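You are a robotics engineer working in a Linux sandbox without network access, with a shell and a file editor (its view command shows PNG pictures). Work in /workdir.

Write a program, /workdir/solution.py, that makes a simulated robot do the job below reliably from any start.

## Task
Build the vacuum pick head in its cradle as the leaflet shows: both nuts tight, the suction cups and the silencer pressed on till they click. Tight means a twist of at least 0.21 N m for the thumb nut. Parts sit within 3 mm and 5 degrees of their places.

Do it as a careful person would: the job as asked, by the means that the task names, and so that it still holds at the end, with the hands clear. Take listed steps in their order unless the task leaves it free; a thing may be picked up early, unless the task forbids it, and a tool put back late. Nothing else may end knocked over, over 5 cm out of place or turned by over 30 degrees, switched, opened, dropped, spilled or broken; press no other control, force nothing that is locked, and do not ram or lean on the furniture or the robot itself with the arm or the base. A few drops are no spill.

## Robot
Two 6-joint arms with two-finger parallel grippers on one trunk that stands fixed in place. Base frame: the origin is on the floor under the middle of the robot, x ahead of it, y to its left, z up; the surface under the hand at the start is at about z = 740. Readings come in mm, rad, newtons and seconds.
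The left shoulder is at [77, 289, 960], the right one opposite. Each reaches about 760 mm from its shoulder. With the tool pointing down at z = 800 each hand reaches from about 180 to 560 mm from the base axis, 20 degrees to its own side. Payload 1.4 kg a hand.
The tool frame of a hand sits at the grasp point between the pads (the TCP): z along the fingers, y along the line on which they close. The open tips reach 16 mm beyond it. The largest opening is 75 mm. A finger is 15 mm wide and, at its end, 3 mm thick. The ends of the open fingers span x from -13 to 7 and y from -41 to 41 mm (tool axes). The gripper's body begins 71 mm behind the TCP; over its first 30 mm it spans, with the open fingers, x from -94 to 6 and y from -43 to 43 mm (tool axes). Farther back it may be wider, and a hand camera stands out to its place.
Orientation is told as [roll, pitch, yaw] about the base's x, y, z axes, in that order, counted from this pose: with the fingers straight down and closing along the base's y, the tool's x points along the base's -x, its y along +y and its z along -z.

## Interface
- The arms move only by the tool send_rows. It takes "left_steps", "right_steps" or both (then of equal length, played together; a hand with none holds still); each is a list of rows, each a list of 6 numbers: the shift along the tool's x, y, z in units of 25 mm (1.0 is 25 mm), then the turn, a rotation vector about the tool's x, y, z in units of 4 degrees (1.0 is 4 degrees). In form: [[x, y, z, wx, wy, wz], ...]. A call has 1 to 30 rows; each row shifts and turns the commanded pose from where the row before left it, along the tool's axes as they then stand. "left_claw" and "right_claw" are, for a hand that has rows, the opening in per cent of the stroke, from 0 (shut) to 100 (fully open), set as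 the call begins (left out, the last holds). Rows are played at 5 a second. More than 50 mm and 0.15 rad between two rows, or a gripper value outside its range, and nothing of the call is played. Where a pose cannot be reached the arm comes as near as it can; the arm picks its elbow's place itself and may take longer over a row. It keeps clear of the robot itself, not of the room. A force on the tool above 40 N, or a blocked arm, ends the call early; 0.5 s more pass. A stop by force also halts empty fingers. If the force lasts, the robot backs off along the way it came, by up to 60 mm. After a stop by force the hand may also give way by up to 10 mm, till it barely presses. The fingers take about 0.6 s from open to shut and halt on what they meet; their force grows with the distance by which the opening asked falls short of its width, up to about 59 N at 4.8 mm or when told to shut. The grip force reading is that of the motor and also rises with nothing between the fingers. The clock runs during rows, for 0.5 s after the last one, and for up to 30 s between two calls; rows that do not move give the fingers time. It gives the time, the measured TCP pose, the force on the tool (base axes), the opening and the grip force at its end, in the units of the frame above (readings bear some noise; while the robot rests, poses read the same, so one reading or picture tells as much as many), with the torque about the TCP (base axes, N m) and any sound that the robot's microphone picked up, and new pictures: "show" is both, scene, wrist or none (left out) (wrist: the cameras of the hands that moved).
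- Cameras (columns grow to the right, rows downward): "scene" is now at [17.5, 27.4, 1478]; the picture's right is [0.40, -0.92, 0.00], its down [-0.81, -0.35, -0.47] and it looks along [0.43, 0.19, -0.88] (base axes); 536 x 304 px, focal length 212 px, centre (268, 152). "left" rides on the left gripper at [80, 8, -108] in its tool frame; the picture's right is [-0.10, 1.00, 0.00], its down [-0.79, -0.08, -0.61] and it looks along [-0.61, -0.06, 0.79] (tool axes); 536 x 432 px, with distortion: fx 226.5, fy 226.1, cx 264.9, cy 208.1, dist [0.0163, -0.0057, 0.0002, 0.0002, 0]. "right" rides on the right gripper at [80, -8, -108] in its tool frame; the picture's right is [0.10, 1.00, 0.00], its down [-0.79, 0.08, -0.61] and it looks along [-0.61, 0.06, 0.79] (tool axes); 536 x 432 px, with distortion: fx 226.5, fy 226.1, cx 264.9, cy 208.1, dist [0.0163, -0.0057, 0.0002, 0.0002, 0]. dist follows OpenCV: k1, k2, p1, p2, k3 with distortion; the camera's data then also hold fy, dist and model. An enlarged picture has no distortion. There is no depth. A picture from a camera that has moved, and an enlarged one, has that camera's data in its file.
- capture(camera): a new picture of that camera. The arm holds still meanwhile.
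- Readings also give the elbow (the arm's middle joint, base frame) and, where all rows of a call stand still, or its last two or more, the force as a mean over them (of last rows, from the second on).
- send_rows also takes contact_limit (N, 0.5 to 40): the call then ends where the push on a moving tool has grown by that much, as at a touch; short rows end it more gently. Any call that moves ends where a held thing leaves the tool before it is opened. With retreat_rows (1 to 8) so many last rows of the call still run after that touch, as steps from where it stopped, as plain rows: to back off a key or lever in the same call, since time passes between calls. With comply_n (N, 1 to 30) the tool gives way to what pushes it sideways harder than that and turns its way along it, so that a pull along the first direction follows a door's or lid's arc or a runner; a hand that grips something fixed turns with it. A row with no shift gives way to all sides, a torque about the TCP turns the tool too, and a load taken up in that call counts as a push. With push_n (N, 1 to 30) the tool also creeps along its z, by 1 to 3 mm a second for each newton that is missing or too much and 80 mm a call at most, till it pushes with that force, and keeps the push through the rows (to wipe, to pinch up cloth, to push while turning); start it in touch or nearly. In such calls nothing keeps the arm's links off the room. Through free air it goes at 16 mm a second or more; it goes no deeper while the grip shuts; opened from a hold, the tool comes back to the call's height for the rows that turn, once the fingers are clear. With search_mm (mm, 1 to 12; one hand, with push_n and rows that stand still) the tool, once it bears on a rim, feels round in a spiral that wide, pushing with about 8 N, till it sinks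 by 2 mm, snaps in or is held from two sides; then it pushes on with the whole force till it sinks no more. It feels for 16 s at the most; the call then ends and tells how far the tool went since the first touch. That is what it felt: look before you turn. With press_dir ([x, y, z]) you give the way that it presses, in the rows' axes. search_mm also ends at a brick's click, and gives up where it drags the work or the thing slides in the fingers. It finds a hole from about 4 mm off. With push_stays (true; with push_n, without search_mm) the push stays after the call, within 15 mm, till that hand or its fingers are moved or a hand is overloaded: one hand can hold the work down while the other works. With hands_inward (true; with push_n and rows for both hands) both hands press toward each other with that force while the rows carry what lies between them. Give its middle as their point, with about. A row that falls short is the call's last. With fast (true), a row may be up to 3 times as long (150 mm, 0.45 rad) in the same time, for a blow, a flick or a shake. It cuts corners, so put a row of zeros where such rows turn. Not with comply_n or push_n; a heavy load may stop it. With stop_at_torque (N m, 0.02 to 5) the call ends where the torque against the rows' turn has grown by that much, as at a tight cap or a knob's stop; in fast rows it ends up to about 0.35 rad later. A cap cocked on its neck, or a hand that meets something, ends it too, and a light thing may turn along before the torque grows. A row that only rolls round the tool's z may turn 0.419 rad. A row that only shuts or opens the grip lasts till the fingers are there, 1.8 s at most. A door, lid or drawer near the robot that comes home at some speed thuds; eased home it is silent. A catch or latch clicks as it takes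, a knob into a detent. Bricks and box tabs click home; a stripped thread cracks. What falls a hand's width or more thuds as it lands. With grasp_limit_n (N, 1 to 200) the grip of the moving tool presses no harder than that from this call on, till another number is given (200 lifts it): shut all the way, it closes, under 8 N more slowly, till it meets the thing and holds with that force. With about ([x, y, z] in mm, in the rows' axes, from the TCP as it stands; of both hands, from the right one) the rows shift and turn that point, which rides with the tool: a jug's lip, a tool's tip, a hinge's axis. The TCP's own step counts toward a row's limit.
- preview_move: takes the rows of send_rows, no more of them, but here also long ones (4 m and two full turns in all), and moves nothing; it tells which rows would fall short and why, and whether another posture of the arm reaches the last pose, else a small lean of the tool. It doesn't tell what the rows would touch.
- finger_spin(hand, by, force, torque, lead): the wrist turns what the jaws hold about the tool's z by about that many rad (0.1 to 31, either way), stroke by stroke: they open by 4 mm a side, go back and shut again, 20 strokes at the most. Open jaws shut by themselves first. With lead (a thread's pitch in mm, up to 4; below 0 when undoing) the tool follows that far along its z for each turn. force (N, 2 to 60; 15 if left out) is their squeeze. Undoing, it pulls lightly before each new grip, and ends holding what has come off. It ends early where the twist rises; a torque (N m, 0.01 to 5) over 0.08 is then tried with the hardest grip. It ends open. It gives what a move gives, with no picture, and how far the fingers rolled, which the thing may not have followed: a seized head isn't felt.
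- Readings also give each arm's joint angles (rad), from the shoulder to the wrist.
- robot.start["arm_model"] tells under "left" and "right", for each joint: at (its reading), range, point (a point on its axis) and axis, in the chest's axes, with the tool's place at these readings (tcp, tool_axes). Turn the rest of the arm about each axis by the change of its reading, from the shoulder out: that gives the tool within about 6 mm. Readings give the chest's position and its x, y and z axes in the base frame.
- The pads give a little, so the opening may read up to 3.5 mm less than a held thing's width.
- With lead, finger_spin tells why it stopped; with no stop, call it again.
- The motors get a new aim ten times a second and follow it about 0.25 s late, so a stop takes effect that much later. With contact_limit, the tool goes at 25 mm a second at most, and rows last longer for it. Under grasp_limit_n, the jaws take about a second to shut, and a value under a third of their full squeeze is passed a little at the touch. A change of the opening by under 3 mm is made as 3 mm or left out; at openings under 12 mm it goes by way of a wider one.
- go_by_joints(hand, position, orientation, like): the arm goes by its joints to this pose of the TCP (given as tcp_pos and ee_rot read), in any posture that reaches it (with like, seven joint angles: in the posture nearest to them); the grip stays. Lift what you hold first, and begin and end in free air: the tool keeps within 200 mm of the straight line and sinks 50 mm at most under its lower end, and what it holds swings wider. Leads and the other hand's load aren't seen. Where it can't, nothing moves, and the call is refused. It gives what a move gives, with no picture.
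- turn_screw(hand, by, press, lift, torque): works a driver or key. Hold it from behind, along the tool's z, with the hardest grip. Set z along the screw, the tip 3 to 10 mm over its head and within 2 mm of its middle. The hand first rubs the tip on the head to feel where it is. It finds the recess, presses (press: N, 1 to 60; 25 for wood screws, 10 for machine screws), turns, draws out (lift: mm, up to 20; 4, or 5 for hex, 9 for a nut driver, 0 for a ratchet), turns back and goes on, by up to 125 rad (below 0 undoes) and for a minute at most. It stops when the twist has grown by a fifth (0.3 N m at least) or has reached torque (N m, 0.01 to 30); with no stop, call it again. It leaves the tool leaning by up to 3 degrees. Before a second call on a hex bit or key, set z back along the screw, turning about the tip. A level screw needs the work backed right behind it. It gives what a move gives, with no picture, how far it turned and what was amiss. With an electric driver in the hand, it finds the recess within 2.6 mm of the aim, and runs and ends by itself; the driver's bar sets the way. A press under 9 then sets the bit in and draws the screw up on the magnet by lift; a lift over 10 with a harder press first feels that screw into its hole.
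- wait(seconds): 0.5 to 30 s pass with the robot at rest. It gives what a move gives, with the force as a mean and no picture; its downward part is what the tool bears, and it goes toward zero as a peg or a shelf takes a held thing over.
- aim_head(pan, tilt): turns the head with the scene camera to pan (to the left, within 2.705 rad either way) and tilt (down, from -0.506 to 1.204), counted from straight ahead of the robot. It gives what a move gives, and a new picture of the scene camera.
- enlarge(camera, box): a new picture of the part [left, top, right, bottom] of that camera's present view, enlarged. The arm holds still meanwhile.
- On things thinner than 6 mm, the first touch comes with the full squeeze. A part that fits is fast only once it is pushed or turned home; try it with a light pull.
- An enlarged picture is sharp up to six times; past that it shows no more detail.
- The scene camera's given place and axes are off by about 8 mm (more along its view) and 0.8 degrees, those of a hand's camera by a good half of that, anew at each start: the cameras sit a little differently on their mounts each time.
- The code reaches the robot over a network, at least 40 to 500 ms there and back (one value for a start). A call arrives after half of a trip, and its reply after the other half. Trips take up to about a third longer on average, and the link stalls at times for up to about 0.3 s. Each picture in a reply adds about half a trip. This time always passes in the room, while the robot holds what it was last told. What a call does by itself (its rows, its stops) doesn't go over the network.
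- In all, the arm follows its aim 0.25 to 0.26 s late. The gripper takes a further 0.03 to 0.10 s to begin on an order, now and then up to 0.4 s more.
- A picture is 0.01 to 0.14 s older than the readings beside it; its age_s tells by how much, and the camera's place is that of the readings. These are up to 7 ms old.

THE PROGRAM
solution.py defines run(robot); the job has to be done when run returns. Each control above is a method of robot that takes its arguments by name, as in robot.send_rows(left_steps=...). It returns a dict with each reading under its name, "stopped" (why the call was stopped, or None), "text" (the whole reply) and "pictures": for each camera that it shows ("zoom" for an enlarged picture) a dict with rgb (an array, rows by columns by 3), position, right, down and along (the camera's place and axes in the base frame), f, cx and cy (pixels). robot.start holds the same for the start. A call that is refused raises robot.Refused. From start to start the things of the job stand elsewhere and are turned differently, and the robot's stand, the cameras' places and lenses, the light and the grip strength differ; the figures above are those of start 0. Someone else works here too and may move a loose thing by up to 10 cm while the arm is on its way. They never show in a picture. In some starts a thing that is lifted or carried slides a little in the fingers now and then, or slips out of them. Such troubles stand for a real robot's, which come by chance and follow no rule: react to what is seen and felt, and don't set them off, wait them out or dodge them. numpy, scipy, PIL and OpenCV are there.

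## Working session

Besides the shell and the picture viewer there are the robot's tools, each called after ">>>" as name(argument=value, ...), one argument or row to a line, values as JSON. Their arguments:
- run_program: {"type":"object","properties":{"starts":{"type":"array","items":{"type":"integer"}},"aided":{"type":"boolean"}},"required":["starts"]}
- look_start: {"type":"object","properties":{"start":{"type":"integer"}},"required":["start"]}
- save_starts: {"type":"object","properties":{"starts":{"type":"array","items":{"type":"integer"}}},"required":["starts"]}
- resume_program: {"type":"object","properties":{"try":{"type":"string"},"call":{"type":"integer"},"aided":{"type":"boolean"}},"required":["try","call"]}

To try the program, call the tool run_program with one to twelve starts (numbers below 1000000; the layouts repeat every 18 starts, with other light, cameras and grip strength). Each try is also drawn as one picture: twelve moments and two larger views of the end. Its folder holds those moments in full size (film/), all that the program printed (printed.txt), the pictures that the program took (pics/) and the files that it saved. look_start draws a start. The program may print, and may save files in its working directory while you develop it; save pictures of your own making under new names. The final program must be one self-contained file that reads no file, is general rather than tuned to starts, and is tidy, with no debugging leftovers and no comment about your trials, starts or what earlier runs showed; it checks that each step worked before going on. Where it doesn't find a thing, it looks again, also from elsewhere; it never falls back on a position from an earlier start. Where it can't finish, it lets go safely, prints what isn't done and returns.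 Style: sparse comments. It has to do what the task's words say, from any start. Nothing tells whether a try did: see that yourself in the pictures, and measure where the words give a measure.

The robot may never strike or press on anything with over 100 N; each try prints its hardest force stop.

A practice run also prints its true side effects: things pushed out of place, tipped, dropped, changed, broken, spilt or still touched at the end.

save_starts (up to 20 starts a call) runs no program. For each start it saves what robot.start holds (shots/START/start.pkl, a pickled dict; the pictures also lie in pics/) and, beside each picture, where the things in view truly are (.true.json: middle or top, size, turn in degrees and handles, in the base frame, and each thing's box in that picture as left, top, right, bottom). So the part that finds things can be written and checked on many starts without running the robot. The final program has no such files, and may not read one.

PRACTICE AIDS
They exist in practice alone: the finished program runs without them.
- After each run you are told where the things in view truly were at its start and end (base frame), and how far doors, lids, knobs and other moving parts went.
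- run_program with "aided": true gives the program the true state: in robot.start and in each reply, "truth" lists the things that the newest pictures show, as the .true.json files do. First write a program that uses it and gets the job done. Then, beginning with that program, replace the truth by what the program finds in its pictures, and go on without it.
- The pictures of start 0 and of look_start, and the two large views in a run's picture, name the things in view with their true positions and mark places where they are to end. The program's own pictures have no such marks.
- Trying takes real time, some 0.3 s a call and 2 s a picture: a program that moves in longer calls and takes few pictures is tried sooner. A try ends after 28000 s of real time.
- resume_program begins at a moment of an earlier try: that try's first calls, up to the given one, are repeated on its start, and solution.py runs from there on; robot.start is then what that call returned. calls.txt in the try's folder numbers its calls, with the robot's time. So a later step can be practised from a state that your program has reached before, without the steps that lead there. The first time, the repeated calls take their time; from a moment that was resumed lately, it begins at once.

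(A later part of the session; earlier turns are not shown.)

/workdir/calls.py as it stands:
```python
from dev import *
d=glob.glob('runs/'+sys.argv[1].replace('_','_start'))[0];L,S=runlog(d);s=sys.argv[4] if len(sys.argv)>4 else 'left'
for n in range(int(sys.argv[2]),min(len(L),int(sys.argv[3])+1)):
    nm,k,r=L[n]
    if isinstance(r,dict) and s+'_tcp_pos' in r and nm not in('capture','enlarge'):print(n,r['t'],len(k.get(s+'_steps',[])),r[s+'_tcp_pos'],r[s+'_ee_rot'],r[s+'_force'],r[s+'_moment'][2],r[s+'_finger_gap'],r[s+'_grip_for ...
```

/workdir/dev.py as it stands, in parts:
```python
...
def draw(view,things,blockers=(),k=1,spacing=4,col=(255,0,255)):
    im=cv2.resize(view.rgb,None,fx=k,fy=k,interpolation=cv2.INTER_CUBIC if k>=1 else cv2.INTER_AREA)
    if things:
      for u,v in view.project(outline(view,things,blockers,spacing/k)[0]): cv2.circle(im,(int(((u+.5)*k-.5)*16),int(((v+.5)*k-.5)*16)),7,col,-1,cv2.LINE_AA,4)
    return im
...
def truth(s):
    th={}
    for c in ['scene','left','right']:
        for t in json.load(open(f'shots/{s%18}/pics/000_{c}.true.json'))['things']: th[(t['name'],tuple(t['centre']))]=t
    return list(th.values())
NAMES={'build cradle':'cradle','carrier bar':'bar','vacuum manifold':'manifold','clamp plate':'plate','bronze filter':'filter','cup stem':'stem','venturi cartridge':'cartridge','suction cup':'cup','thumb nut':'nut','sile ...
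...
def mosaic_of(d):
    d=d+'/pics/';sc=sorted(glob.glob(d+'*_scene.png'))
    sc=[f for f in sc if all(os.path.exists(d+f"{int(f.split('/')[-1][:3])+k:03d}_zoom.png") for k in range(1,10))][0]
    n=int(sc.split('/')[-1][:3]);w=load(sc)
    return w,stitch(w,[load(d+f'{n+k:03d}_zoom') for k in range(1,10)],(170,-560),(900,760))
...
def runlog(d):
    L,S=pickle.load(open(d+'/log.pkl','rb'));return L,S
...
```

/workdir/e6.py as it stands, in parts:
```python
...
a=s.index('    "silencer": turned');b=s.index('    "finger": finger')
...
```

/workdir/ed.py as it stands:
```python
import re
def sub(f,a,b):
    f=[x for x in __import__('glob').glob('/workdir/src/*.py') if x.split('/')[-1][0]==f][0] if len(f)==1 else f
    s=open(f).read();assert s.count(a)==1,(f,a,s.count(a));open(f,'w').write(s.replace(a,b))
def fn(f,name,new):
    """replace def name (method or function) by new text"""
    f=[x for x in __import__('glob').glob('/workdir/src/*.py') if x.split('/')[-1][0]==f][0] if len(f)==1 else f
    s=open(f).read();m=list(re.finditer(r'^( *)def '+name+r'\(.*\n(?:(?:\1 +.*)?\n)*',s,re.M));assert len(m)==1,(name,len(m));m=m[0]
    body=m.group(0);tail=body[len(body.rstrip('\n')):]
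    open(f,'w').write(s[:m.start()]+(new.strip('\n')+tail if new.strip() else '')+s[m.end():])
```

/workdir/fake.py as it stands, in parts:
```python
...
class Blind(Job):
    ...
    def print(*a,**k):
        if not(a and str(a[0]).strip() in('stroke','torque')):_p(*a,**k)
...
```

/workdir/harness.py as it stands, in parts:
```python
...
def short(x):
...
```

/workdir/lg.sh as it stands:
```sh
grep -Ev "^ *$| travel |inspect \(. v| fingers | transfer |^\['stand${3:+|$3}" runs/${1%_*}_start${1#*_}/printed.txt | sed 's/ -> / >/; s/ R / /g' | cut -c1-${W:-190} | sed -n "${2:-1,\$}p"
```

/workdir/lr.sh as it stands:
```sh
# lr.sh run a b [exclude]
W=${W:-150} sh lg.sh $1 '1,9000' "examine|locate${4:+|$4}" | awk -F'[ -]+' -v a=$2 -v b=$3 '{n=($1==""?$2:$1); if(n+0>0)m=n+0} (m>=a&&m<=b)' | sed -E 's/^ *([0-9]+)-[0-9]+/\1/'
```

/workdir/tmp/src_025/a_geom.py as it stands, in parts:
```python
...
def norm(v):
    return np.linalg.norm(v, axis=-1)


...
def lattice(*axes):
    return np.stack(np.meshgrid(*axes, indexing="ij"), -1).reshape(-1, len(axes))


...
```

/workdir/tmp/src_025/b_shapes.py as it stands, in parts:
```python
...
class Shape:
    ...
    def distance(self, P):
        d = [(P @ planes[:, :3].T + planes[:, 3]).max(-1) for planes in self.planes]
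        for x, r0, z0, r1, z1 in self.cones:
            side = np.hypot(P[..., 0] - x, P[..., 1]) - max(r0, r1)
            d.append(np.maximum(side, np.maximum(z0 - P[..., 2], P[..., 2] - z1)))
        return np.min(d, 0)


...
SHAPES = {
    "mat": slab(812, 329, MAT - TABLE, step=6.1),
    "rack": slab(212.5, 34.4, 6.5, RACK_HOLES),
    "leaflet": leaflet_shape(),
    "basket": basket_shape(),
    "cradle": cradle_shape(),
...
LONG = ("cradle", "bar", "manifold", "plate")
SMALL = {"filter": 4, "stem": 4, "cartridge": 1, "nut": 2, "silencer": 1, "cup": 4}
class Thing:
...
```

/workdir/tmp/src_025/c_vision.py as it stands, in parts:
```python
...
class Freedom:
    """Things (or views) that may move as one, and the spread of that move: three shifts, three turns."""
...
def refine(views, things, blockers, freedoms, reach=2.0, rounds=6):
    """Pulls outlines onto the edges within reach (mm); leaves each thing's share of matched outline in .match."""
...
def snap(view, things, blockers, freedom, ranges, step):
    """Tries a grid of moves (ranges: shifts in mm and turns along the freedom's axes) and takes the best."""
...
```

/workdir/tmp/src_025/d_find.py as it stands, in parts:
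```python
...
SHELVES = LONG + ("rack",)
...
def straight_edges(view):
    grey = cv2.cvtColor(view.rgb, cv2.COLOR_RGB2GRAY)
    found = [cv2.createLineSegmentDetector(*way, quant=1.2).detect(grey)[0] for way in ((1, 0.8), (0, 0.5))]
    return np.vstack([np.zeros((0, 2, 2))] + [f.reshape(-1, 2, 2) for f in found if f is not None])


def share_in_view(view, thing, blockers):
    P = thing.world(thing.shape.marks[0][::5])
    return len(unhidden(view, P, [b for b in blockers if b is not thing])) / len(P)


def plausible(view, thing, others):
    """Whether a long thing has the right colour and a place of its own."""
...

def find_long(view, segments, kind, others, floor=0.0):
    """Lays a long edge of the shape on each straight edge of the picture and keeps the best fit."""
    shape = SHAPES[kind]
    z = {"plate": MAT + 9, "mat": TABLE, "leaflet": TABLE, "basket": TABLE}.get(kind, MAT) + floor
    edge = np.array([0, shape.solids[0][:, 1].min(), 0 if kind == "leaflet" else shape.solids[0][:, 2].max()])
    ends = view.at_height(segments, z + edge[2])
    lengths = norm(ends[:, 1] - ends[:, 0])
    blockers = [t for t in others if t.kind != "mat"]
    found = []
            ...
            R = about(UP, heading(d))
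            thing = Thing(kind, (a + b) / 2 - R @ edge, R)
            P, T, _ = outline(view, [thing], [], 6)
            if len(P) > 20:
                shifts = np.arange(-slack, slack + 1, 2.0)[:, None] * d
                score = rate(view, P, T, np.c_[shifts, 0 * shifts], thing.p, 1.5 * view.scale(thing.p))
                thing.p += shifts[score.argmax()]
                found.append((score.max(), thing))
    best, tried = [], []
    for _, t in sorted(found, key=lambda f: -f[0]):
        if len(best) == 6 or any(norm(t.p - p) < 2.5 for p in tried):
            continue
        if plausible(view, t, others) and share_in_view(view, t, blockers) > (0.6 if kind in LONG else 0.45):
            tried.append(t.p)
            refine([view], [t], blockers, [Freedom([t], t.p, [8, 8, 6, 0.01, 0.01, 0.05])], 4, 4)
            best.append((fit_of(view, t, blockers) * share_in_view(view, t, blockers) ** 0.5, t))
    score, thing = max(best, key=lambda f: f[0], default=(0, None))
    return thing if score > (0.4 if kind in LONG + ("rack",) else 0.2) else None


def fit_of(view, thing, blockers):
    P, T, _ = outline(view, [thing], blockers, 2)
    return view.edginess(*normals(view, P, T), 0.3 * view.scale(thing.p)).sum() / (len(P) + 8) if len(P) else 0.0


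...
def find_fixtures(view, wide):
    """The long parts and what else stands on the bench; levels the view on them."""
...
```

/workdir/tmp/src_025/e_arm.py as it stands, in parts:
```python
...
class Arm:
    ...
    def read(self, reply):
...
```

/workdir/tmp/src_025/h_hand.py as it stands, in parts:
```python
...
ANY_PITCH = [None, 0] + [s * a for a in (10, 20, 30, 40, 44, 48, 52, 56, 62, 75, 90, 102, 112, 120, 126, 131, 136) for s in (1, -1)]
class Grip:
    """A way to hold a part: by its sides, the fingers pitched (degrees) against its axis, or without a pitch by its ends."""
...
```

```bash
cd /workdir && export OMP_NUM_THREADS=1 && cat > t65.py <<'E'
from dev import *
d='runs/025_start78';w,v=mosaic_of(d)
t=time.time();T=find_fixtures(v,w);print(time.time()-t,[short(t) for t in T])
print([(t['name'],t['centre']) for t in truth(6)])
Image.fromarray(draw(v,T[1:],T,k=1)).save('tmp/a.png')
E
python t65.py; head -c 2500 runs/025_start78/printed.txt
```

```text
13.099059820175171 ['stand[0.0,0.0,0.0]', 'plate[453.9,460.3,755.0]', 'cradle[474.4,105.6,746.0]', 'bar[453.5,310.2,746.0]', 'rack[568.6,-180.7,746.0]', 'mat[453.4,103.2,740.0]', 'leaflet[655.8,140.1,740.0]', 'basket[634.5,-438.6,740.0]']
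[('build cradle', [470.0, 100.0, 764.0]), ('carrier bar', [450.0, 305.0, 782.0]), ('vacuum manifold', [450.0, 380.0, 758.0]), ('clamp plate', [450.0, 455.0, 759.0]), ('bronze filter', [374.0, -182.0, 751.0]), ('cup stem', [612.0, -190.0, 770.0]), ('bronze filter', [385.0, -298.0, 751.0]), ('cup stem', [629.0, -132.0, 764.0]), ('bronze filter', [452.0, -192.0, 751.0]), ('bronze filter', [482.0, -193.0, 751.0]), ('cup stem', [286.0, -107.0, 770.0]), ('venturi cartridge', [611.0, -263.0, 769.0]), ('suction cup', [378.0, -55.0, 758.0]), ('suction cup', [466.0, -93.0, 758.0]), ('suction cup', [325.0, -284.0, 758.0]), ('suction cup', [448.0, -270.0, 758.0])]
  44-44 travel (R [0.5,0.4,1.5,1.1,1.6,0.5]) ->   
  45-45 locate  -> v0.83  
  46-46 travel (R [0.3,0.6,1.4,0.9,1.4,-0.8] 75.00) ->   
  47-47 locate  -> v0.86  
  48-50 examine  -> (stem[591.6,364.2,753.1]/89.1 stem[314.3,367.0,752.9]/89.5 stem[323.7,359.7,753.2]/88.7 stem[294.0,-100.0,751.7]/75.1 stem[539.3,359.0,752.9]/87.4 stem[386.1,393.5,746.0]) (stem[531.9,-134.6,746.6] stem[634.7,-127.8,740.3] stem[291.7,-102.0,746.6]) 
 44-50 scan  -> (stem[591.6,364.2,753.1]/89.1 stem[314.3,367.0,752.9]/89.5 stem[323.7,359.7,753.2]/88.7 stem[294.0,-100.0,751.7]/75.1 stem[539.3,359.0,752.9]/87.4 stem[386.1,393.5,746.0])  
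1-50 survey () ->  t=115.9 92s
   51-51 travel (R [0.0,-0.1,1.5,0.5,1.6,0.0]) ->   
   52-52 travel (L [0.4,0.4,1.6,1.1,1.6,0.4]) ->   
   53-53 locate  -> v0.85  
   54-54 travel (L [-0.0,0.5,1.7,0.6,1.5,-0.0] 44) ->   
   55-55 locate  -> v0.87  
   56-56 look (L bar[456.1,311.2,747.1]) -> True 0.94 
   57-57 reach  ->  [1.5,-0.2,-0.4] 
   58-59 reach  ->  [0.8,0.2,0.3] 
   60-60 fingers (0 200) ->  29.6 
   62-62 inspect  ->  0.93 grip [6.2,0.3,24.3] [-9.6,0.2] 
  51-62 pick (L bar[453.7,311.9,798.8] g10) ->   
 51-62 fetch  -> L  
  63-63 register  ->  ()(0.68) 
  64-64 travel (L [0.5,0.8,1.4,0.8,1.4,-1.1]) ->   
  65-65 locate  -> v0.92  
  66-67 sight  -> 0.78 off [13.2,-14.5,38.9] tilt [-0.6,2.4] grip [6.5,0.3,24.1] [-10.4,-0.2] 
 63-67 bring  ->   
  68-68 reach  ->  [0.4,-0.7,1.4] 
  69-70 sight  -> 0.78 off [-5.5,-6.3,11.8] tilt [1.3,6.7] grip [6.1,0.5,24.8] [-9.8,-0.6] 
  71-73 reach  ->  [-0.3,-0.5,-1.4] 
  74-75 sight  -> 0.79 off [-3.4,-3.7,9.6] tilt [0.5,5.3] grip [6.0,0.3,25.1] [-9.9,-0.1] 
  76-76 work  -> -1.64 off [0.1,2.3,-1.6] F [-7.8,5.4,0.4]  
  77-78 sight  -> 0.77 off [0.7,0.5,-1.0] tilt [-0.2,-0.3] grip [5.8,0.4,25.6] [-9.7,-0.2] 
 68-78 lay_bar (L bar[476.8,105.6,762.0]) ->   
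 79-79 fingers (40.60) ->  40.7 
   81-81 locate  -> v0.90  
  81-81 check  -> -1.13  
 81-81 seated  -> True  
51-81 attempt (bar (0 0 16) 6) ->  t=164.8 3s
   82-82 travel (L [-0.2,-0.1,1.5,0.5,1.6,0.0]) ->   
  82-121 search (manifold) -> !no manifold was found  13s
 82-121 fetch  -> !no manifold was found  13s
no manifold was found
 122-130 recover (manifold[476.8,105.6,784.0]) ->   
  131-169 search (manifold) -> !no manifold was found  12s
 131-169 fetch  -> !no manifold was found  12s
no manifold was found
 170-178 recover (manifold[476.8,105.6,784.0]) ->   
  179-217 search (manifold) -> !no manifold was found  12s
 179-217 fetch  -> !no 
```

View /workdir/tmp/a.png

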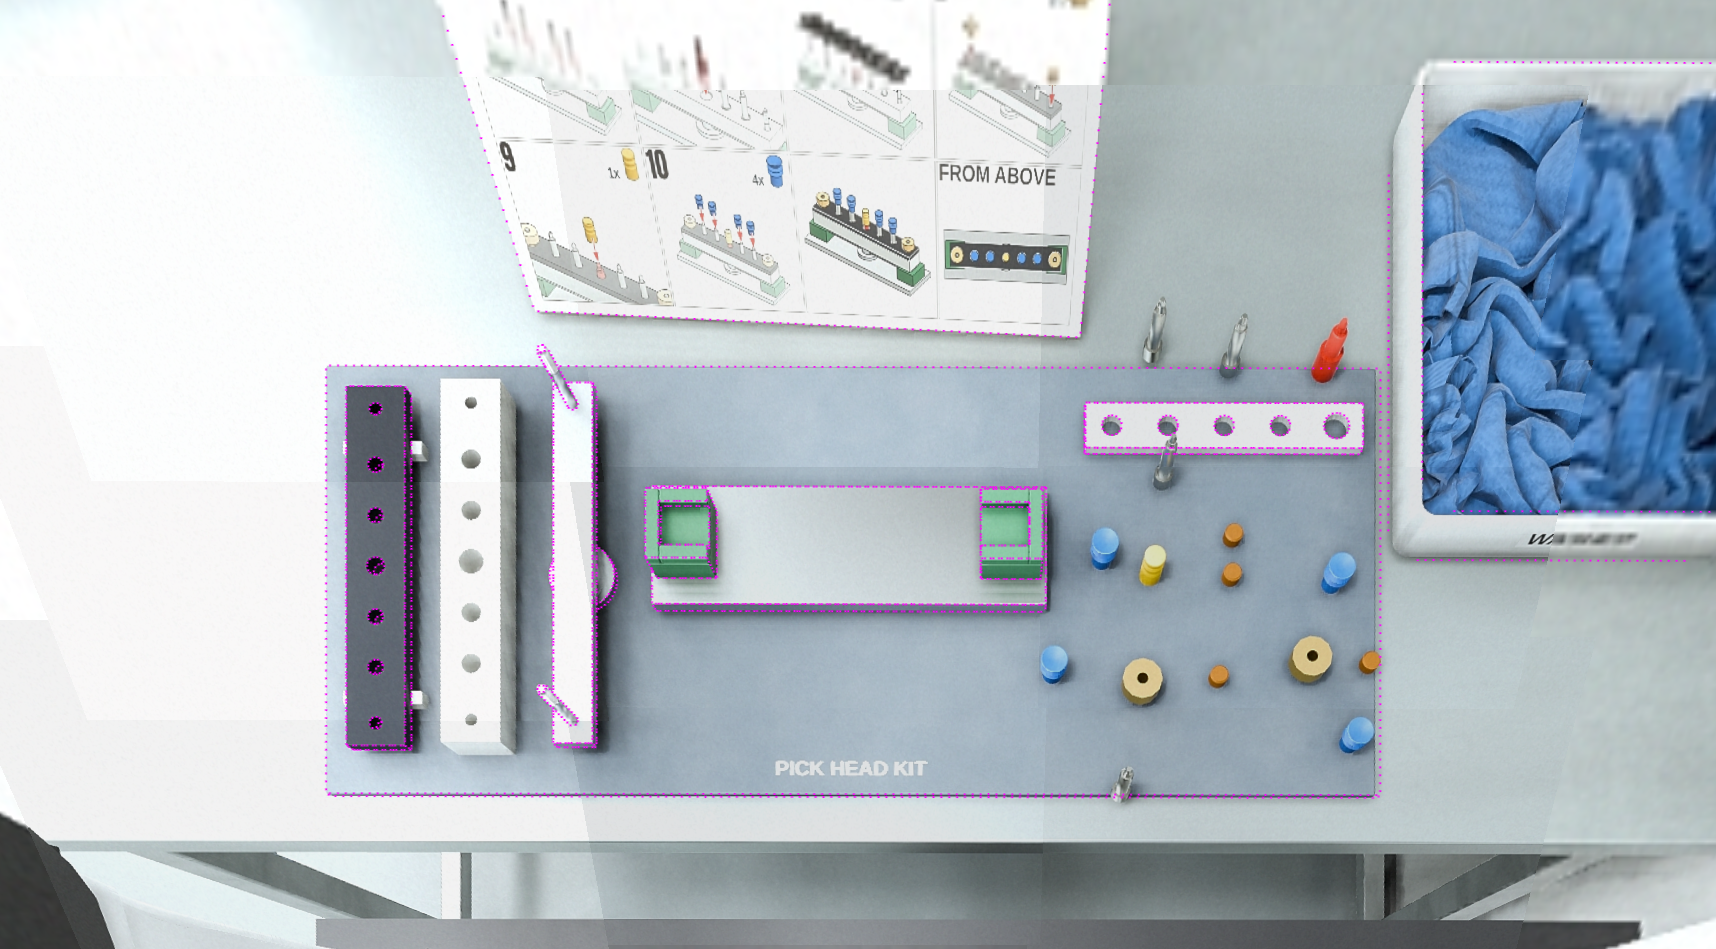

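```bash
cd /workdir && export OMP_NUM_THREADS=1 && cat > t65.py <<'E'
from dev import *
import inspect
src=open('src/d_find.py').read()
a=src.index('def find_long');b=src.index('def fit_of')
code=src[a:b].replace('''    best, tried = [], []''','''    best, tried = [], []
    if kind=='manifold':
        for s_,t in sorted(found, key=lambda f: -f[0])[:14]:print('  cand',short(s_),short(t),plausible(view,t,others),share_in_view(view, t, blockers))''').replace('''    score, thing = max(best''','''    if kind=='manifold':print([(short(s),short(t)) for s,t in best]);BEST[:]=best
    score, thing = max(best''')
BEST=[];exec(code)
d='runs/025_start78';w,v=mosaic_of(d)
seg=straight_edges(v);T=[Thing('stand',[0,0,0])]
T=find_fixtures(v,w)
t=find_long(v,seg,'manifold',T)
b=max(BEST,key=lambda b:b[0])[1]
im=draw(v,[b],T,k=2.5)[800:1950,950:1450]
Image.fromarray(im).save('tmp/a.png')
E
python t65.py
```

```text
  cand 0.74 manifold[449.0,456.3,746.0] False 0.8465346534653465
  cand 0.74 manifold[449.9,455.9,746.0] False 0.8514851485148515
  cand 0.74 manifold[448.9,455.6,746.0] False 0.8514851485148515
  cand 0.74 manifold[448.8,456.1,746.0] False 0.8465346534653465
  cand 0.47 manifold[164.4,-363.9,746.0] False 0.1485148514851485
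  cand 0.46 manifold[164.7,-350.0,746.0] False 0.15346534653465346
  cand 0.46 manifold[452.0,380.8,746.0] True 1.0
  cand 0.45 manifold[146.1,129.2,746.0] False 0.0
  cand 0.45 manifold[452.6,316.6,746.0] False 0.9257425742574258
  cand 0.45 manifold[451.8,302.4,746.0] False 0.8316831683168316
  cand 0.45 manifold[452.3,316.2,746.0] False 0.9207920792079208
  cand 0.45 manifold[452.0,315.9,746.0] False 0.9356435643564357
  cand 0.44 manifold[452.4,470.6,746.0] False 0.7178217821782178
  cand 0.44 manifold[164.7,-174.9,746.0] False 0.15346534653465346
[('0.26', 'manifold[453.2,380.4,747.1]'), ('0.09', 'manifold[730.0,-99.6,748.1]'), ('0.28', 'manifold[751.1,-102.7,752.3]/1.2'), ('0.24', 'manifold[646.5,64.0,742.3]/1.5'), ('0.29', 'manifold[558.2,-174.5,735.5]/1.9'), ('0.18', 'manifold[470.2,515.1,745.3]')]
```

View /workdir/tmp/a.png

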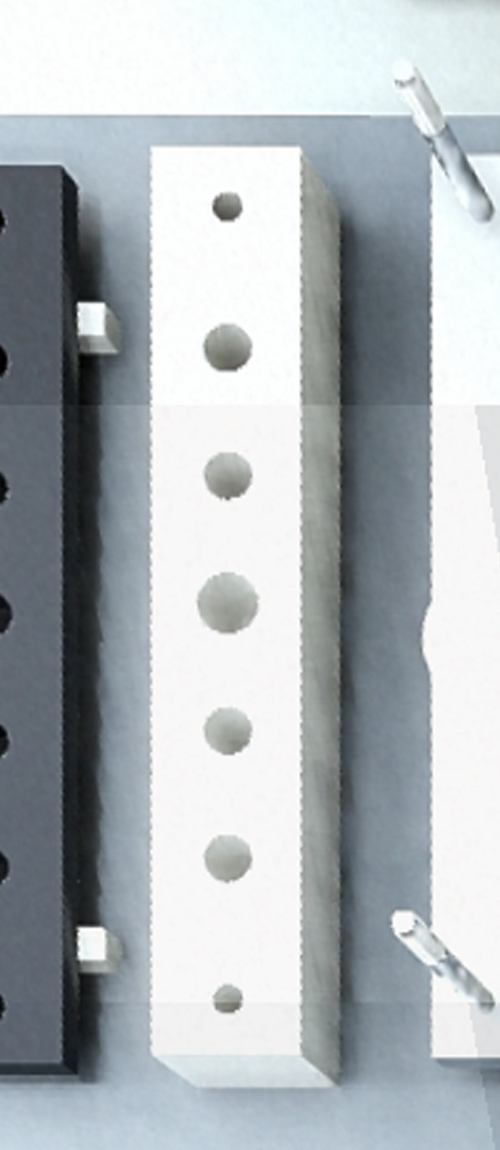

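```bash
cd /workdir && export OMP_NUM_THREADS=1 && cat > t65.py <<'E'
from dev import *
d='runs/025_start78';w,v=mosaic_of(d)
grey = cv2.cvtColor(v.rgb, cv2.COLOR_RGB2GRAY)
for way in ((1,.8),(0,.5),(0,.33)):
    seg=cv2.createLineSegmentDetector(*way, quant=1.2).detect(grey)[0].reshape(-1,2,2)
    m=seg.mean(1);i=(m[:,0]>430)&(m[:,0]<525)&(m[:,1]>360)&(m[:,1]<770)&(norm(seg[:,0]-seg[:,1])>25)
    print(way,seg[i].round().astype(int).reshape(-1,4).tolist())
E
python t65.py
```

```text
(1, 0.8) [[507, 751, 506, 378], [439, 433, 438, 476], [440, 379, 440, 432], [327, 365, 543, 366], [498, 378, 441, 378], [459, 754, 511, 754], [522, 483, 522, 748], [521, 427, 522, 479], [443, 741, 497, 741]]
(0, 0.5) [[506, 749, 505, 379], [327, 364, 543, 365], [497, 378, 441, 377], [455, 752, 509, 754], [522, 415, 522, 479], [445, 740, 495, 741], [489, 762, 461, 761]]
(0, 0.33) [[505, 747, 505, 374], [495, 377, 441, 377], [329, 364, 541, 365], [446, 744, 508, 754], [511, 766, 453, 761]]
```

```bash
cd /workdir && export OMP_NUM_THREADS=1 && python - <<'E'
from ed import *
sub('d','''    found = [cv2.createLineSegmentDetector(*way, quant=1.2).detect(grey)[0] for way in ((1, 0.8), (0, 0.5))]''',
'''    found = [cv2.createLineSegmentDetector(mode, scale, quant=noise).detect(grey)[0]
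             for mode, scale, noise in ((1, 0.8, 1.2), (0, 0.5, 1.2), (0, 0.8, 3.0), (0, 0.8, 7.0))]''')
sub('d','''            tried.append(t.p)
            refine([view], [t], blockers, [Freedom([t], t.p, [8, 8, 6, 0.01, 0.01, 0.05])], 4, 4)
''','''            tried.append(t.p)
            free = Freedom([t], t.p, [8, 8, 6, 0.01, 0.01, 0.05], t.R)
            snap(view, [t], blockers, free, [6 * (kind in SHELVES), 8 * (kind in SHELVES), 0, 0, 0, 0], 2)
            refine([view], [t], blockers, [free], 4, 4)
''')
E
cat > t65.py <<'E'
from dev import *
part=int(sys.argv[1]);seen={}
for d in sorted(glob.glob('runs/*_start*')):seen[d.split('start')[1]]=d
for d in sorted(seen.values())[part::2]:
    try:w,v=mosaic_of(d)
    except Exception:continue
    t0=time.time();T=find_fixtures(v,w);tr={NAMES.get(t['name']):np.array(t['centre']) for t in truth(int(d.split('start')[1]))}
    K={t.kind:t for t in T};E=np.array([(K[k].p-tr[k])[:2] for k in LONG if k in K and k in tr])
    print(d[5:],f'{time.time()-t0:.0f}s',' '.join(f"{k[:3]} {fit_of(v,K[k],[t for t in T if t.kind!='mat']):.2f}" if k in K else k.upper() for k in LONG+('rack','mat','leaflet','basket')),np.abs(E-E.mean(0)).max().round(1),flush=True)
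E
(python t65.py 0 > tmp/f0.txt 2>&1 & python t65.py 1 > tmp/f1.txt 2>&1; wait); cat tmp/f0.txt tmp/f1.txt | sort | sed 's/_start/ /; s/cra \|bar \|man \|pla \|rac \|mat \|lea \|bas //g'
```

```text
Still running in the background as job /tmp/bash_jobs.1000/d2d75897b2f0 (pid 9016).
```

```bash
cd /workdir && sh lr.sh 025_84 325 385 | cut -c1-170
```

```text
325 inspect  > 0.94 grip [-0.3,0.1,37.7] [0.3,-0.2] 
328 sight  >0.86 off [-2.2,-2.1,32.8] tilt [0.0,0.9] grip [-0.5,-0.0,37.9] [0.4,-0.1] 
326 bring  >  
329 reach  > [0.4,0.7,0.4] 
330 sight  >0.90 off [-0.1,-0.8,15.3] tilt [0.1,-0.2] grip [-0.7,-0.1,38.6] [-0.2,-0.1] 
331 work  >2.54 off [-0.2,-0.2,2.5] F [-1.1,-0.4,1.8]  
329 enter  >  
332 work  >-0.44 off [-0.3,0.2,-0.4] F [-2.5,-0.1,5.9]  
333 check  >-0.40  
332 feed  >  
337 check  >0.58  
337 seated  >True  
338 next_move (cartridge[323.4,-280.9,749.3]/85.5 cartridge[421.6,134.8,786.5]) >(4.55 g56 cartridge[314.0,96.0,746.0])  5s
341 look (R cartridge[323.4,-280.9,749.3]/85.5) >False 0.86 
338 pick (R cartridge[323.4,-280.9,749.3]/85.5 g56) >!the cartridge is not where it was  
338 fetch  >!the cartridge is not where it was  6s
the cartridge is not where it was
344 stayed (R cartridge[323.4,-280.9,749.3]/85.5 cartridge[421.6,134.8,786.5]) >False  
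354 scan  >()  5s
344 search (cartridge [323.4,-280.9,749.3]) >  9s
342 recover (cartridge[421.6,134.8,786.5]) >  9s
357 next_move (cartridge[269.8,-360.5,744.9]/85.0 cartridge[421.6,134.8,786.5]) >(0.51 g-102 cartridge[302.0,23.5,754.8]/90.0)  42s
359 look (R cartridge[269.8,-358.6,746.8]/86.9) >True 0.92 
360 reach  > [0.6,0.7,-0.2] 
361 reach  > [0.3,-0.2,0.4] 
357 pick (R cartridge[269.8,-358.6,746.8]/86.9 g-102) >!the cartridge was missed  
357 fetch  >!the cartridge was missed  43s
the cartridge was missed
365 stayed (R cartridge[269.8,-358.6,746.8]/86.9 cartridge[421.6,134.8,786.5]) >False  
375 scan  >()  
365 search (cartridge [269.8,-358.6,746.8]) >  6s
363 recover (cartridge[421.6,134.8,786.5]) >  6s
378 next_move (cartridge[269.4,-357.8,749.3]/90.6 cartridge[421.6,134.8,786.5]) >(0.77 g-102 cartridge[314.0,47.5,754.8]/90.0)  45s
380 look (R cartridge[271.1,-358.8,745.8]/88.0) >True 0.92 
381 reach  > [0.2,0.8,-0.6] 
382 reach  > [-0.6,-0.1,0.5] 
378 pick (R cartridge[271.1,-358.8,745.8]/88.0 g-102) >!the cartridge was missed  
378 fetch  >!the cartridge was missed  45s
the cartridge was missed
384 recover (cartridge[421.6,134.8,786.5]) >  5s
338 attempt (cartridge (0 0 40.50) 21.50) >! t=874.1 358s
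Traceback (most recent call last):
  File "solution.py", line 2260, in harness
    try:f(r)
        ~^^^
  File "solution.py", line 2298, in <lambda>
    traces();harness(robot,lambda r:Dev(r).build())
                                    ~~~~~~~~~~~~^^
  File "solution.py", line 2196, in build
    self.attempt(*todo[0])
    ~~~~~~~~~~~~^^^^^^^^^^
  File "solution.py", line 2246, in g
    try:r=f(self,*a,**k);return r
          ~^^^^^^^^^^^^^
  File "solution.py", line 2188, in attempt
    self.recover(goal())
    ~~~~~~~~~~~~^^^^^^^^
  File "solution.py", line 2282, in recover
    if s.fails>7 or now()>2100:raise Abort()
                               ^^^^^^^^^^^^^
<run_path>.Abort
real 2380 cpu 493
```

```bash
cd /workdir && export OMP_NUM_THREADS=1 && cat > tp.py <<'E'
"""tp.py run name: track of a true thing"""
from dev import *
d=glob.glob('runs/'+sys.argv[1].replace('_','_start'))[0];L,S=runlog(d);seen=set()
a,b=(int(sys.argv[3]),int(sys.argv[4])) if len(sys.argv)>3 else (1,len(L))
for n in range(a,min(b,len(L))):
    if isinstance(L[n][2],dict):
        for t in L[n][2].get('truth') or []:
            k=(t['name'],tuple(t['centre']))
            if sys.argv[2] in t['name'] and k not in seen:seen.add(k);print(n,round(L[n][2].get('t',0)),[int(x) for x in t['centre']],t.get('size'),end='; ')
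E
python tp.py 025_84 cartr; python show.py 025_84 340 341 358 359 380 364r; python calls.py 025_84 359 364 right
```

```text
1 3 [327, -289, 749] [18.0, 18.0, 47.0]; 339 499 [251, -339, 749] [18.0, 18.0, 47.0]; 383 607 [251, -340, 749] [18.0, 18.0, 47.0]; 426 712 [251, -341, 749] [18.0, 18.0, 47.0]; 427 714 [251, -342, 749] [18.0, 18.0, 47.0]; 450 767 [251, -342, 750] [18.0, 18.0, 47.0]; 451 768 [252, -340, 749] [18.0, 18.0, 47.0]; 472 820 [252, -341, 749] [18.0, 18.0, 47.0]; 473 822 [253, -334, 749] [18.0, 18.0, 47.0]; 474 823 [254, -327, 749] [18.0, 18.0, 47.0]; 340 locate (R) v0.74
341 look (R cartridge[323.4,-280.9,749.3]/85.5) False
358 locate (R) v0.85
359 look (R cartridge[269.8,-358.6,746.8]/86.9) True
380 look (R cartridge[271.1,-358.8,745.8]/88.0) True
360 551.2 5 [247.0, -339.6, 773.3] [-0.032, 0.281, -0.211] [0.0, -1.2, 1.8] -0.03 21.7 0.0  
361 552.6 4 [246.7, -340.6, 755.9] [-0.031, 0.279, -0.209] [0.4, -0.6, 1.9] -0.02 21.7 0.0  
362 554.5 6 [246.8, -340.9, 756.0] [-0.031, 0.279, -0.207] [-1.4, 1.3, 0.4] -0.01 16.5 35.6  
363 555.5 2 [246.8, -341.0, 756.1] [-0.031, 0.279, -0.207] [-1.4, 0.8, -0.3] -0.02 31.5 0.0  
364 557.4 6 [247.6, -341.3, 800.2] [-0.03, 0.279, -0.209] [-1.4, 1.0, -1.5] 0.02 31.5 0.1  
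```

View /workdir/tmp/a.png

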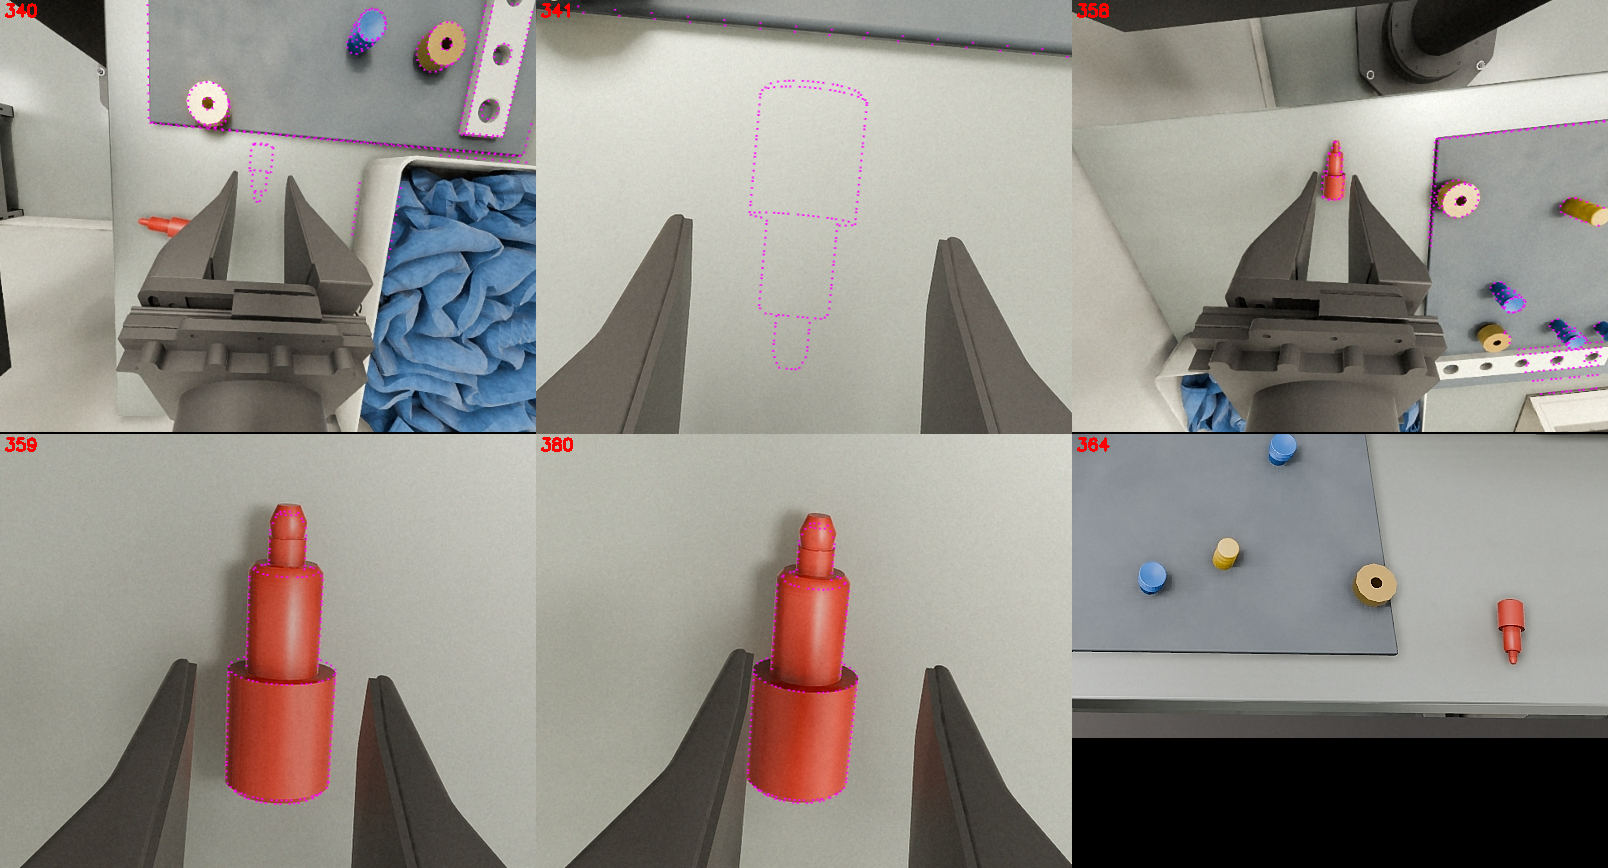

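```bash
cd /workdir && export OMP_NUM_THREADS=1 && cat > t66.py <<'E'
from dev import *
F=lattice(np.arange(-40,8,.3),[0.05],np.arange(-25,16.01,.25));F=F[SHAPES['finger'].distance(F)<0.01]
def width(kind,g,d):
    R=g.taking;P=F@R.T+g.point-g.depth*R[:,2]+d
    r,z=SHAPES[kind].lathes[0][1].T;rr=np.interp(P[:,2],z,r,0,0)
    return 2*np.sqrt(np.maximum(rr**2-P[:,0]**2,0)).max()
for kind in SMALL:
    print(kind,end=': ')
    for p in sorted(ANY_PITCH[1:]):
        g=Grip(kind,p);w=[width(kind,g,d) for d in lattice([-1.5,0,1.5],[0],[-2,0,2])]
        if max(w)>g.width+.7 or min(w)<g.width-2:print(f'{p}({g.width}) {min(w):.0f}/{w[4]:.1f}/{max(w):.1f}',end='; ')
    print()
E
python t66.py; cat tmp/f0.txt tmp/f1.txt | wc -l
```

```text
filter: 
stem: -136(10) 14/14.0/14.0; -131(10) 14/14.0/14.0; -126(10) 14/14.0/14.0; -120(10) 14/14.0/14.0; -112(10) 10/10.0/13.1; 120(10) 10/13.2/14.0; 126(10) 10/13.8/14.0; 131(10) 12/14.0/14.0; 136(10) 13/14.0/14.0; 
cartridge: -112(12) 18/18.0/18.0; -102(12) 17/18.0/18.0; -90(12) 16/18.0/18.0; -75(12) 12/13.6/18.0; -62(12) 12/12.0/12.8; 102(12) 12/12.0/17.2; 112(12) 12/12.8/18.0; 
nut: 
silencer: 
cup: 
39
```

```bash
cd /workdir && export OMP_NUM_THREADS=1 && W=170 sh lg.sh 025_86 1,9000 zzz | awk -F'[ -]+' '{n=($1==""?$2:$1); if(n+0>0)m=n+0} (m>=178&&m<=228)' | cut -c1-200; python show.py 025_86 182 183 196 204 205 227
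```

```text
   178-178 locate  >v0.76  
   179-179 look (R filter[205.8,-173.4,746.6]) >True 0.99 
   180-181 reach  > [-0.9,-0.5,-1.0] 
   182-182 reach  > [-1.6,-1.9,-2.8] 
   183-183 look (R filter[205.8,-173.4,746.6]) >False 0.99 
  186-185 stayed (R filter[205.8,-173.4,746.6] filter[391.2,83.3,786.5]) >False  
    197-197 locate  >v0.84  
    198-198 examine  >(filter[259.8,164.2,808.0] filter[291.2,143.7,808.0]) (nut[184.3,-246.6,745.8] nut[182.5,-106.3,746.0] filter[205.4,-174.0,746.8]) 
   196-198 scan  >(filter[259.8,164.2,808.0] filter[291.2,143.7,808.0])  
  186-198 search (filter [205.8,-173.4,746.6]) >  4s
 184-198 recover (filter[391.2,83.3,786.5]) >  4s
   200-200 locate  >v0.73  
   201-201 look (R filter[206.2,-173.4,746.6]) >True 0.97 
   202-204 reach  > [-1.3,-0.9,0.1] 
   205-205 reach  > [-1.3,-1.7,0.1] 
   206-206 look (R filter[206.2,-173.4,746.6]) >False 0.97 
  199-206 pick (R filter[206.2,-173.4,746.6] g-10) >!the filter is not where it was  
 199-206 fetch  >!the filter is not where it was  
the filter is not where it was
  210-209 stayed (R filter[206.2,-173.4,746.6] filter[391.2,83.3,786.5]) >False  
    221-221 locate  >v0.82  
    222-222 examine  >(filter[259.8,164.2,808.0] filter[291.2,143.7,808.0] filter[353.9,102.7,808.0]) (nut[184.3,-246.6,745.8] nut[182.5,-106.3,746.0] filter[205.9,-173.6
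   220-222 scan  >(filter[259.8,164.2,808.0] filter[291.2,143.7,808.0] filter[353.9,102.7,808.0])  
  210-222 search (filter [206.2,-173.4,746.6]) >  4s
 207-222 recover (filter[391.2,83.3,786.5]) >  4s
   224-224 locate  >v0.74  
   225-225 look (R filter[205.9,-173.4,746.5]) >True 1.00 
   226-226 reach  > [-0.4,-0.3,-0.5] 
   227-227 reach  > [-0.7,-0.3,-0.9] 
   228-228 look (R filter[205.9,-173.4,746.5]) >False 1.00 
  223-228 pick (R filter[205.9,-173.4,746.5] g-10) >!the filter is not where it was  
 223-228 fetch  >!the filter is not where it was  
the filter is not where it was
183 look (R filter[205.8,-173.4,746.6]) False
```

View /workdir/tmp/a.png

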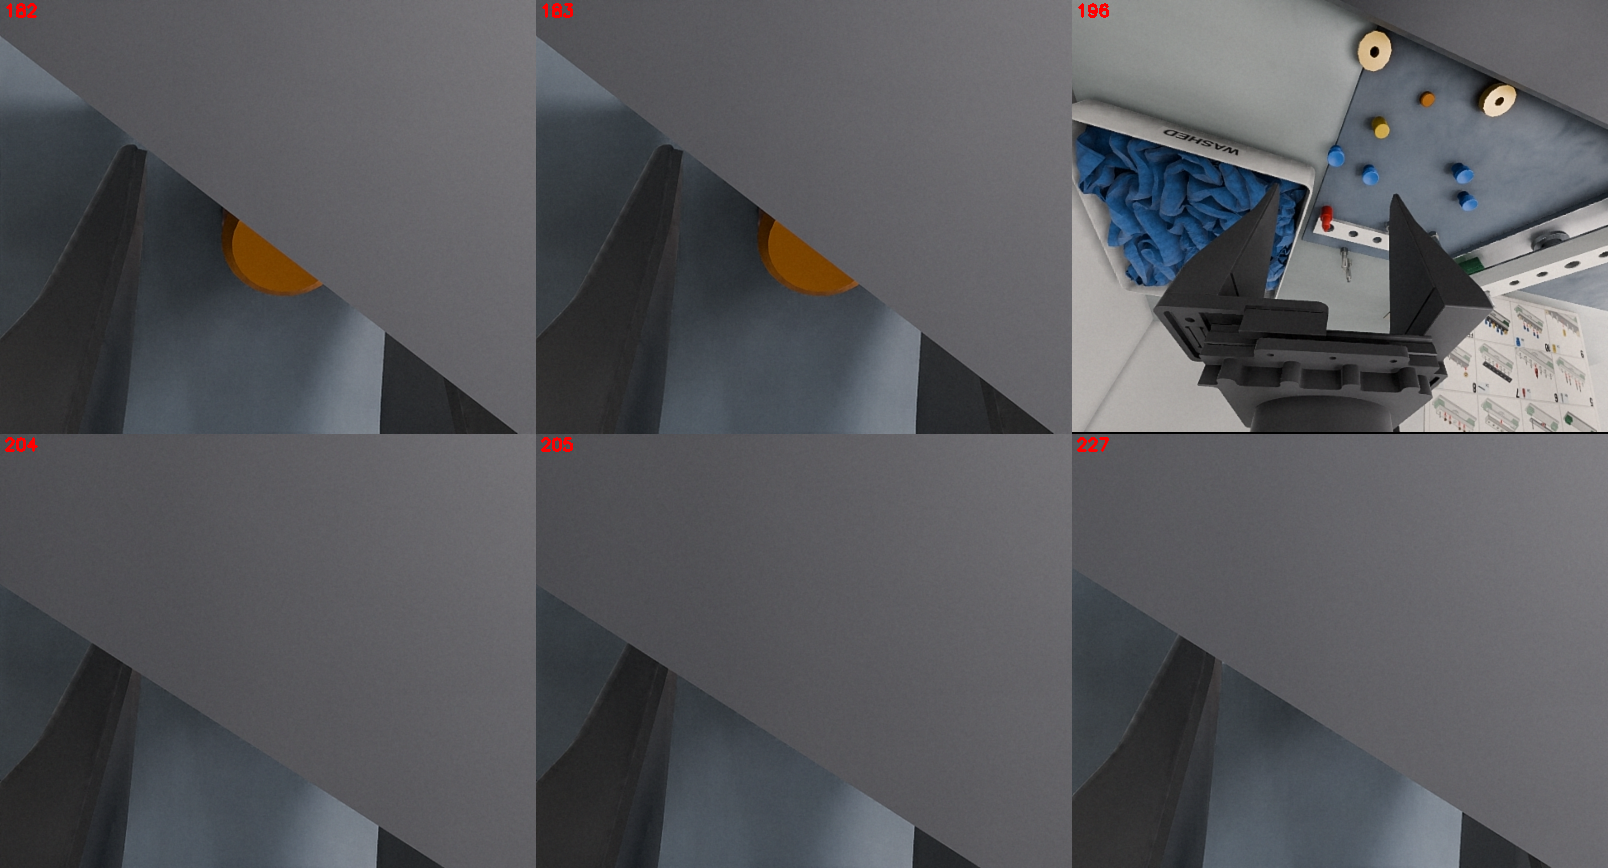

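```bash
cd /workdir && export OMP_NUM_THREADS=1 && cat tmp/f0.txt tmp/f1.txt | sort | sed 's/_start/ /; s/cra \|bar \|man \|pla \|rac \|mat \|lea \|bas //g' | awk '{bad=0; for(i=4;i<=8;i++) if($i+0<0.55)bad=1; for(i=9;i<=11;i++) if($i+0<0.25)bad=1; if($12>5)bad=1; if(bad)print; n++} END{print n}'; echo; sh lr.sh 025_73 120 135; echo; sh lr.sh 025_74 836 848;  python calls.py 025_74 838 847 right; python show.py 025_74 840 841 846r
```

```text
39

122 sight  >0.89 off [-0.5,-0.0,5.9] tilt [0.3,0.4] grip [1.7,-0.1,20.3] [-10.7,0.2] 
123 reach  > [-0.1,-0.5,-1.4] 
124 sight  >0.88 off [0.3,0.7,7.0] tilt [0.3,0.2] grip [1.6,-0.1,20.4] [-10.6,0.2] 
125 work  >3.10 off [-0.5,-0.4,3.1] F [2.7,3.0,5.5]  
126 sight  >0.70 off [-0.3,-0.4,3.3] tilt [0.1,0.3] grip [1.6,-0.1,20.4] [-10.6,0.2] 
129 reach  > [-0.6,0.4,-0.8] 
132 sight  >0.89 off [2.2,2.7,7.6] tilt [-12.8,-8.8] grip [-0.3,-0.1,20.1] [5.2,-0.1] 
133 reach  >!out of the right arm's reach [-2.8,-2.0,-0.8] 
134 put_down (R filter[389.9,-146.4,746.0]) >  
134 put_back (R) >  
133 recover (filter[360.8,55.4,786.5]) >  3s

841 look (L nut[325.7,-144.4,746.0]) >False 0.96 
839 pick (L nut[325.7,-144.4,746.0] g-10) >!the nut is not where it was  3s
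839 fetch  >!the nut is not where it was  3s
the nut is not where it was
845 stayed (L nut[325.7,-144.4,746.0] nut[414.9,138.1,816.0]) >False  
845 search (nut [325.7,-144.4,746.0]) >!the left arm was stopped: stopped in row 19 (left hand): the arm was blocked; the commanded pose is now 
842 recover (nut[414.9,138.1,816.0]) >!the left arm was stopped: stopped in row 19 (left hand): the arm was blocked; the commanded pose is now th
the left arm was stopped: stopped in row 19 (left hand): the arm was blocked; the commanded pose is now the measured one
846 recover (nut[414.9,138.1,816.0]) >  
839 attempt (nut (118.00 0 70) 18) > t=1343.4 18s
838 1104.8 0 [496.1, -277.3, 1208.4] [-0.018, -1.246, 0.07] [-0.4, 0.5, -0.4] -0.02 21.8 0.0  
839 1109.2 0 [496.1, -277.4, 1208.4] [-0.018, -1.246, 0.07] [-0.4, 0.1, 0.1] 0.01 21.8 0.1  
842 1113.2 0 [496.1, -277.3, 1208.4] [-0.018, -1.246, 0.07] [-0.3, -0.4, -0.5] 0.01 21.8 0.0  
843 1114.0 0 [496.1, -277.4, 1208.4] [-0.018, -1.246, 0.07] [-0.8, -0.1, -0.8] 0.0 21.8 0.0  
844 1115.9 0 [496.1, -277.4, 1208.4] [-0.018, -1.246, 0.07] [0.0, -0.5, 0.4] 0.0 21.8 0.0  
845 1120.8 0 [496.1, -277.4, 1208.4] [-0.018, -1.246, 0.07] [-0.8, 0.2, -1.1] -0.02 21.8 0.1  stopped in row 19 (left hand): the arm was blocked; the commanded pose
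840 locate (L) v0.67
841 look (L nut[325.7,-144.4,746.0]) False
```

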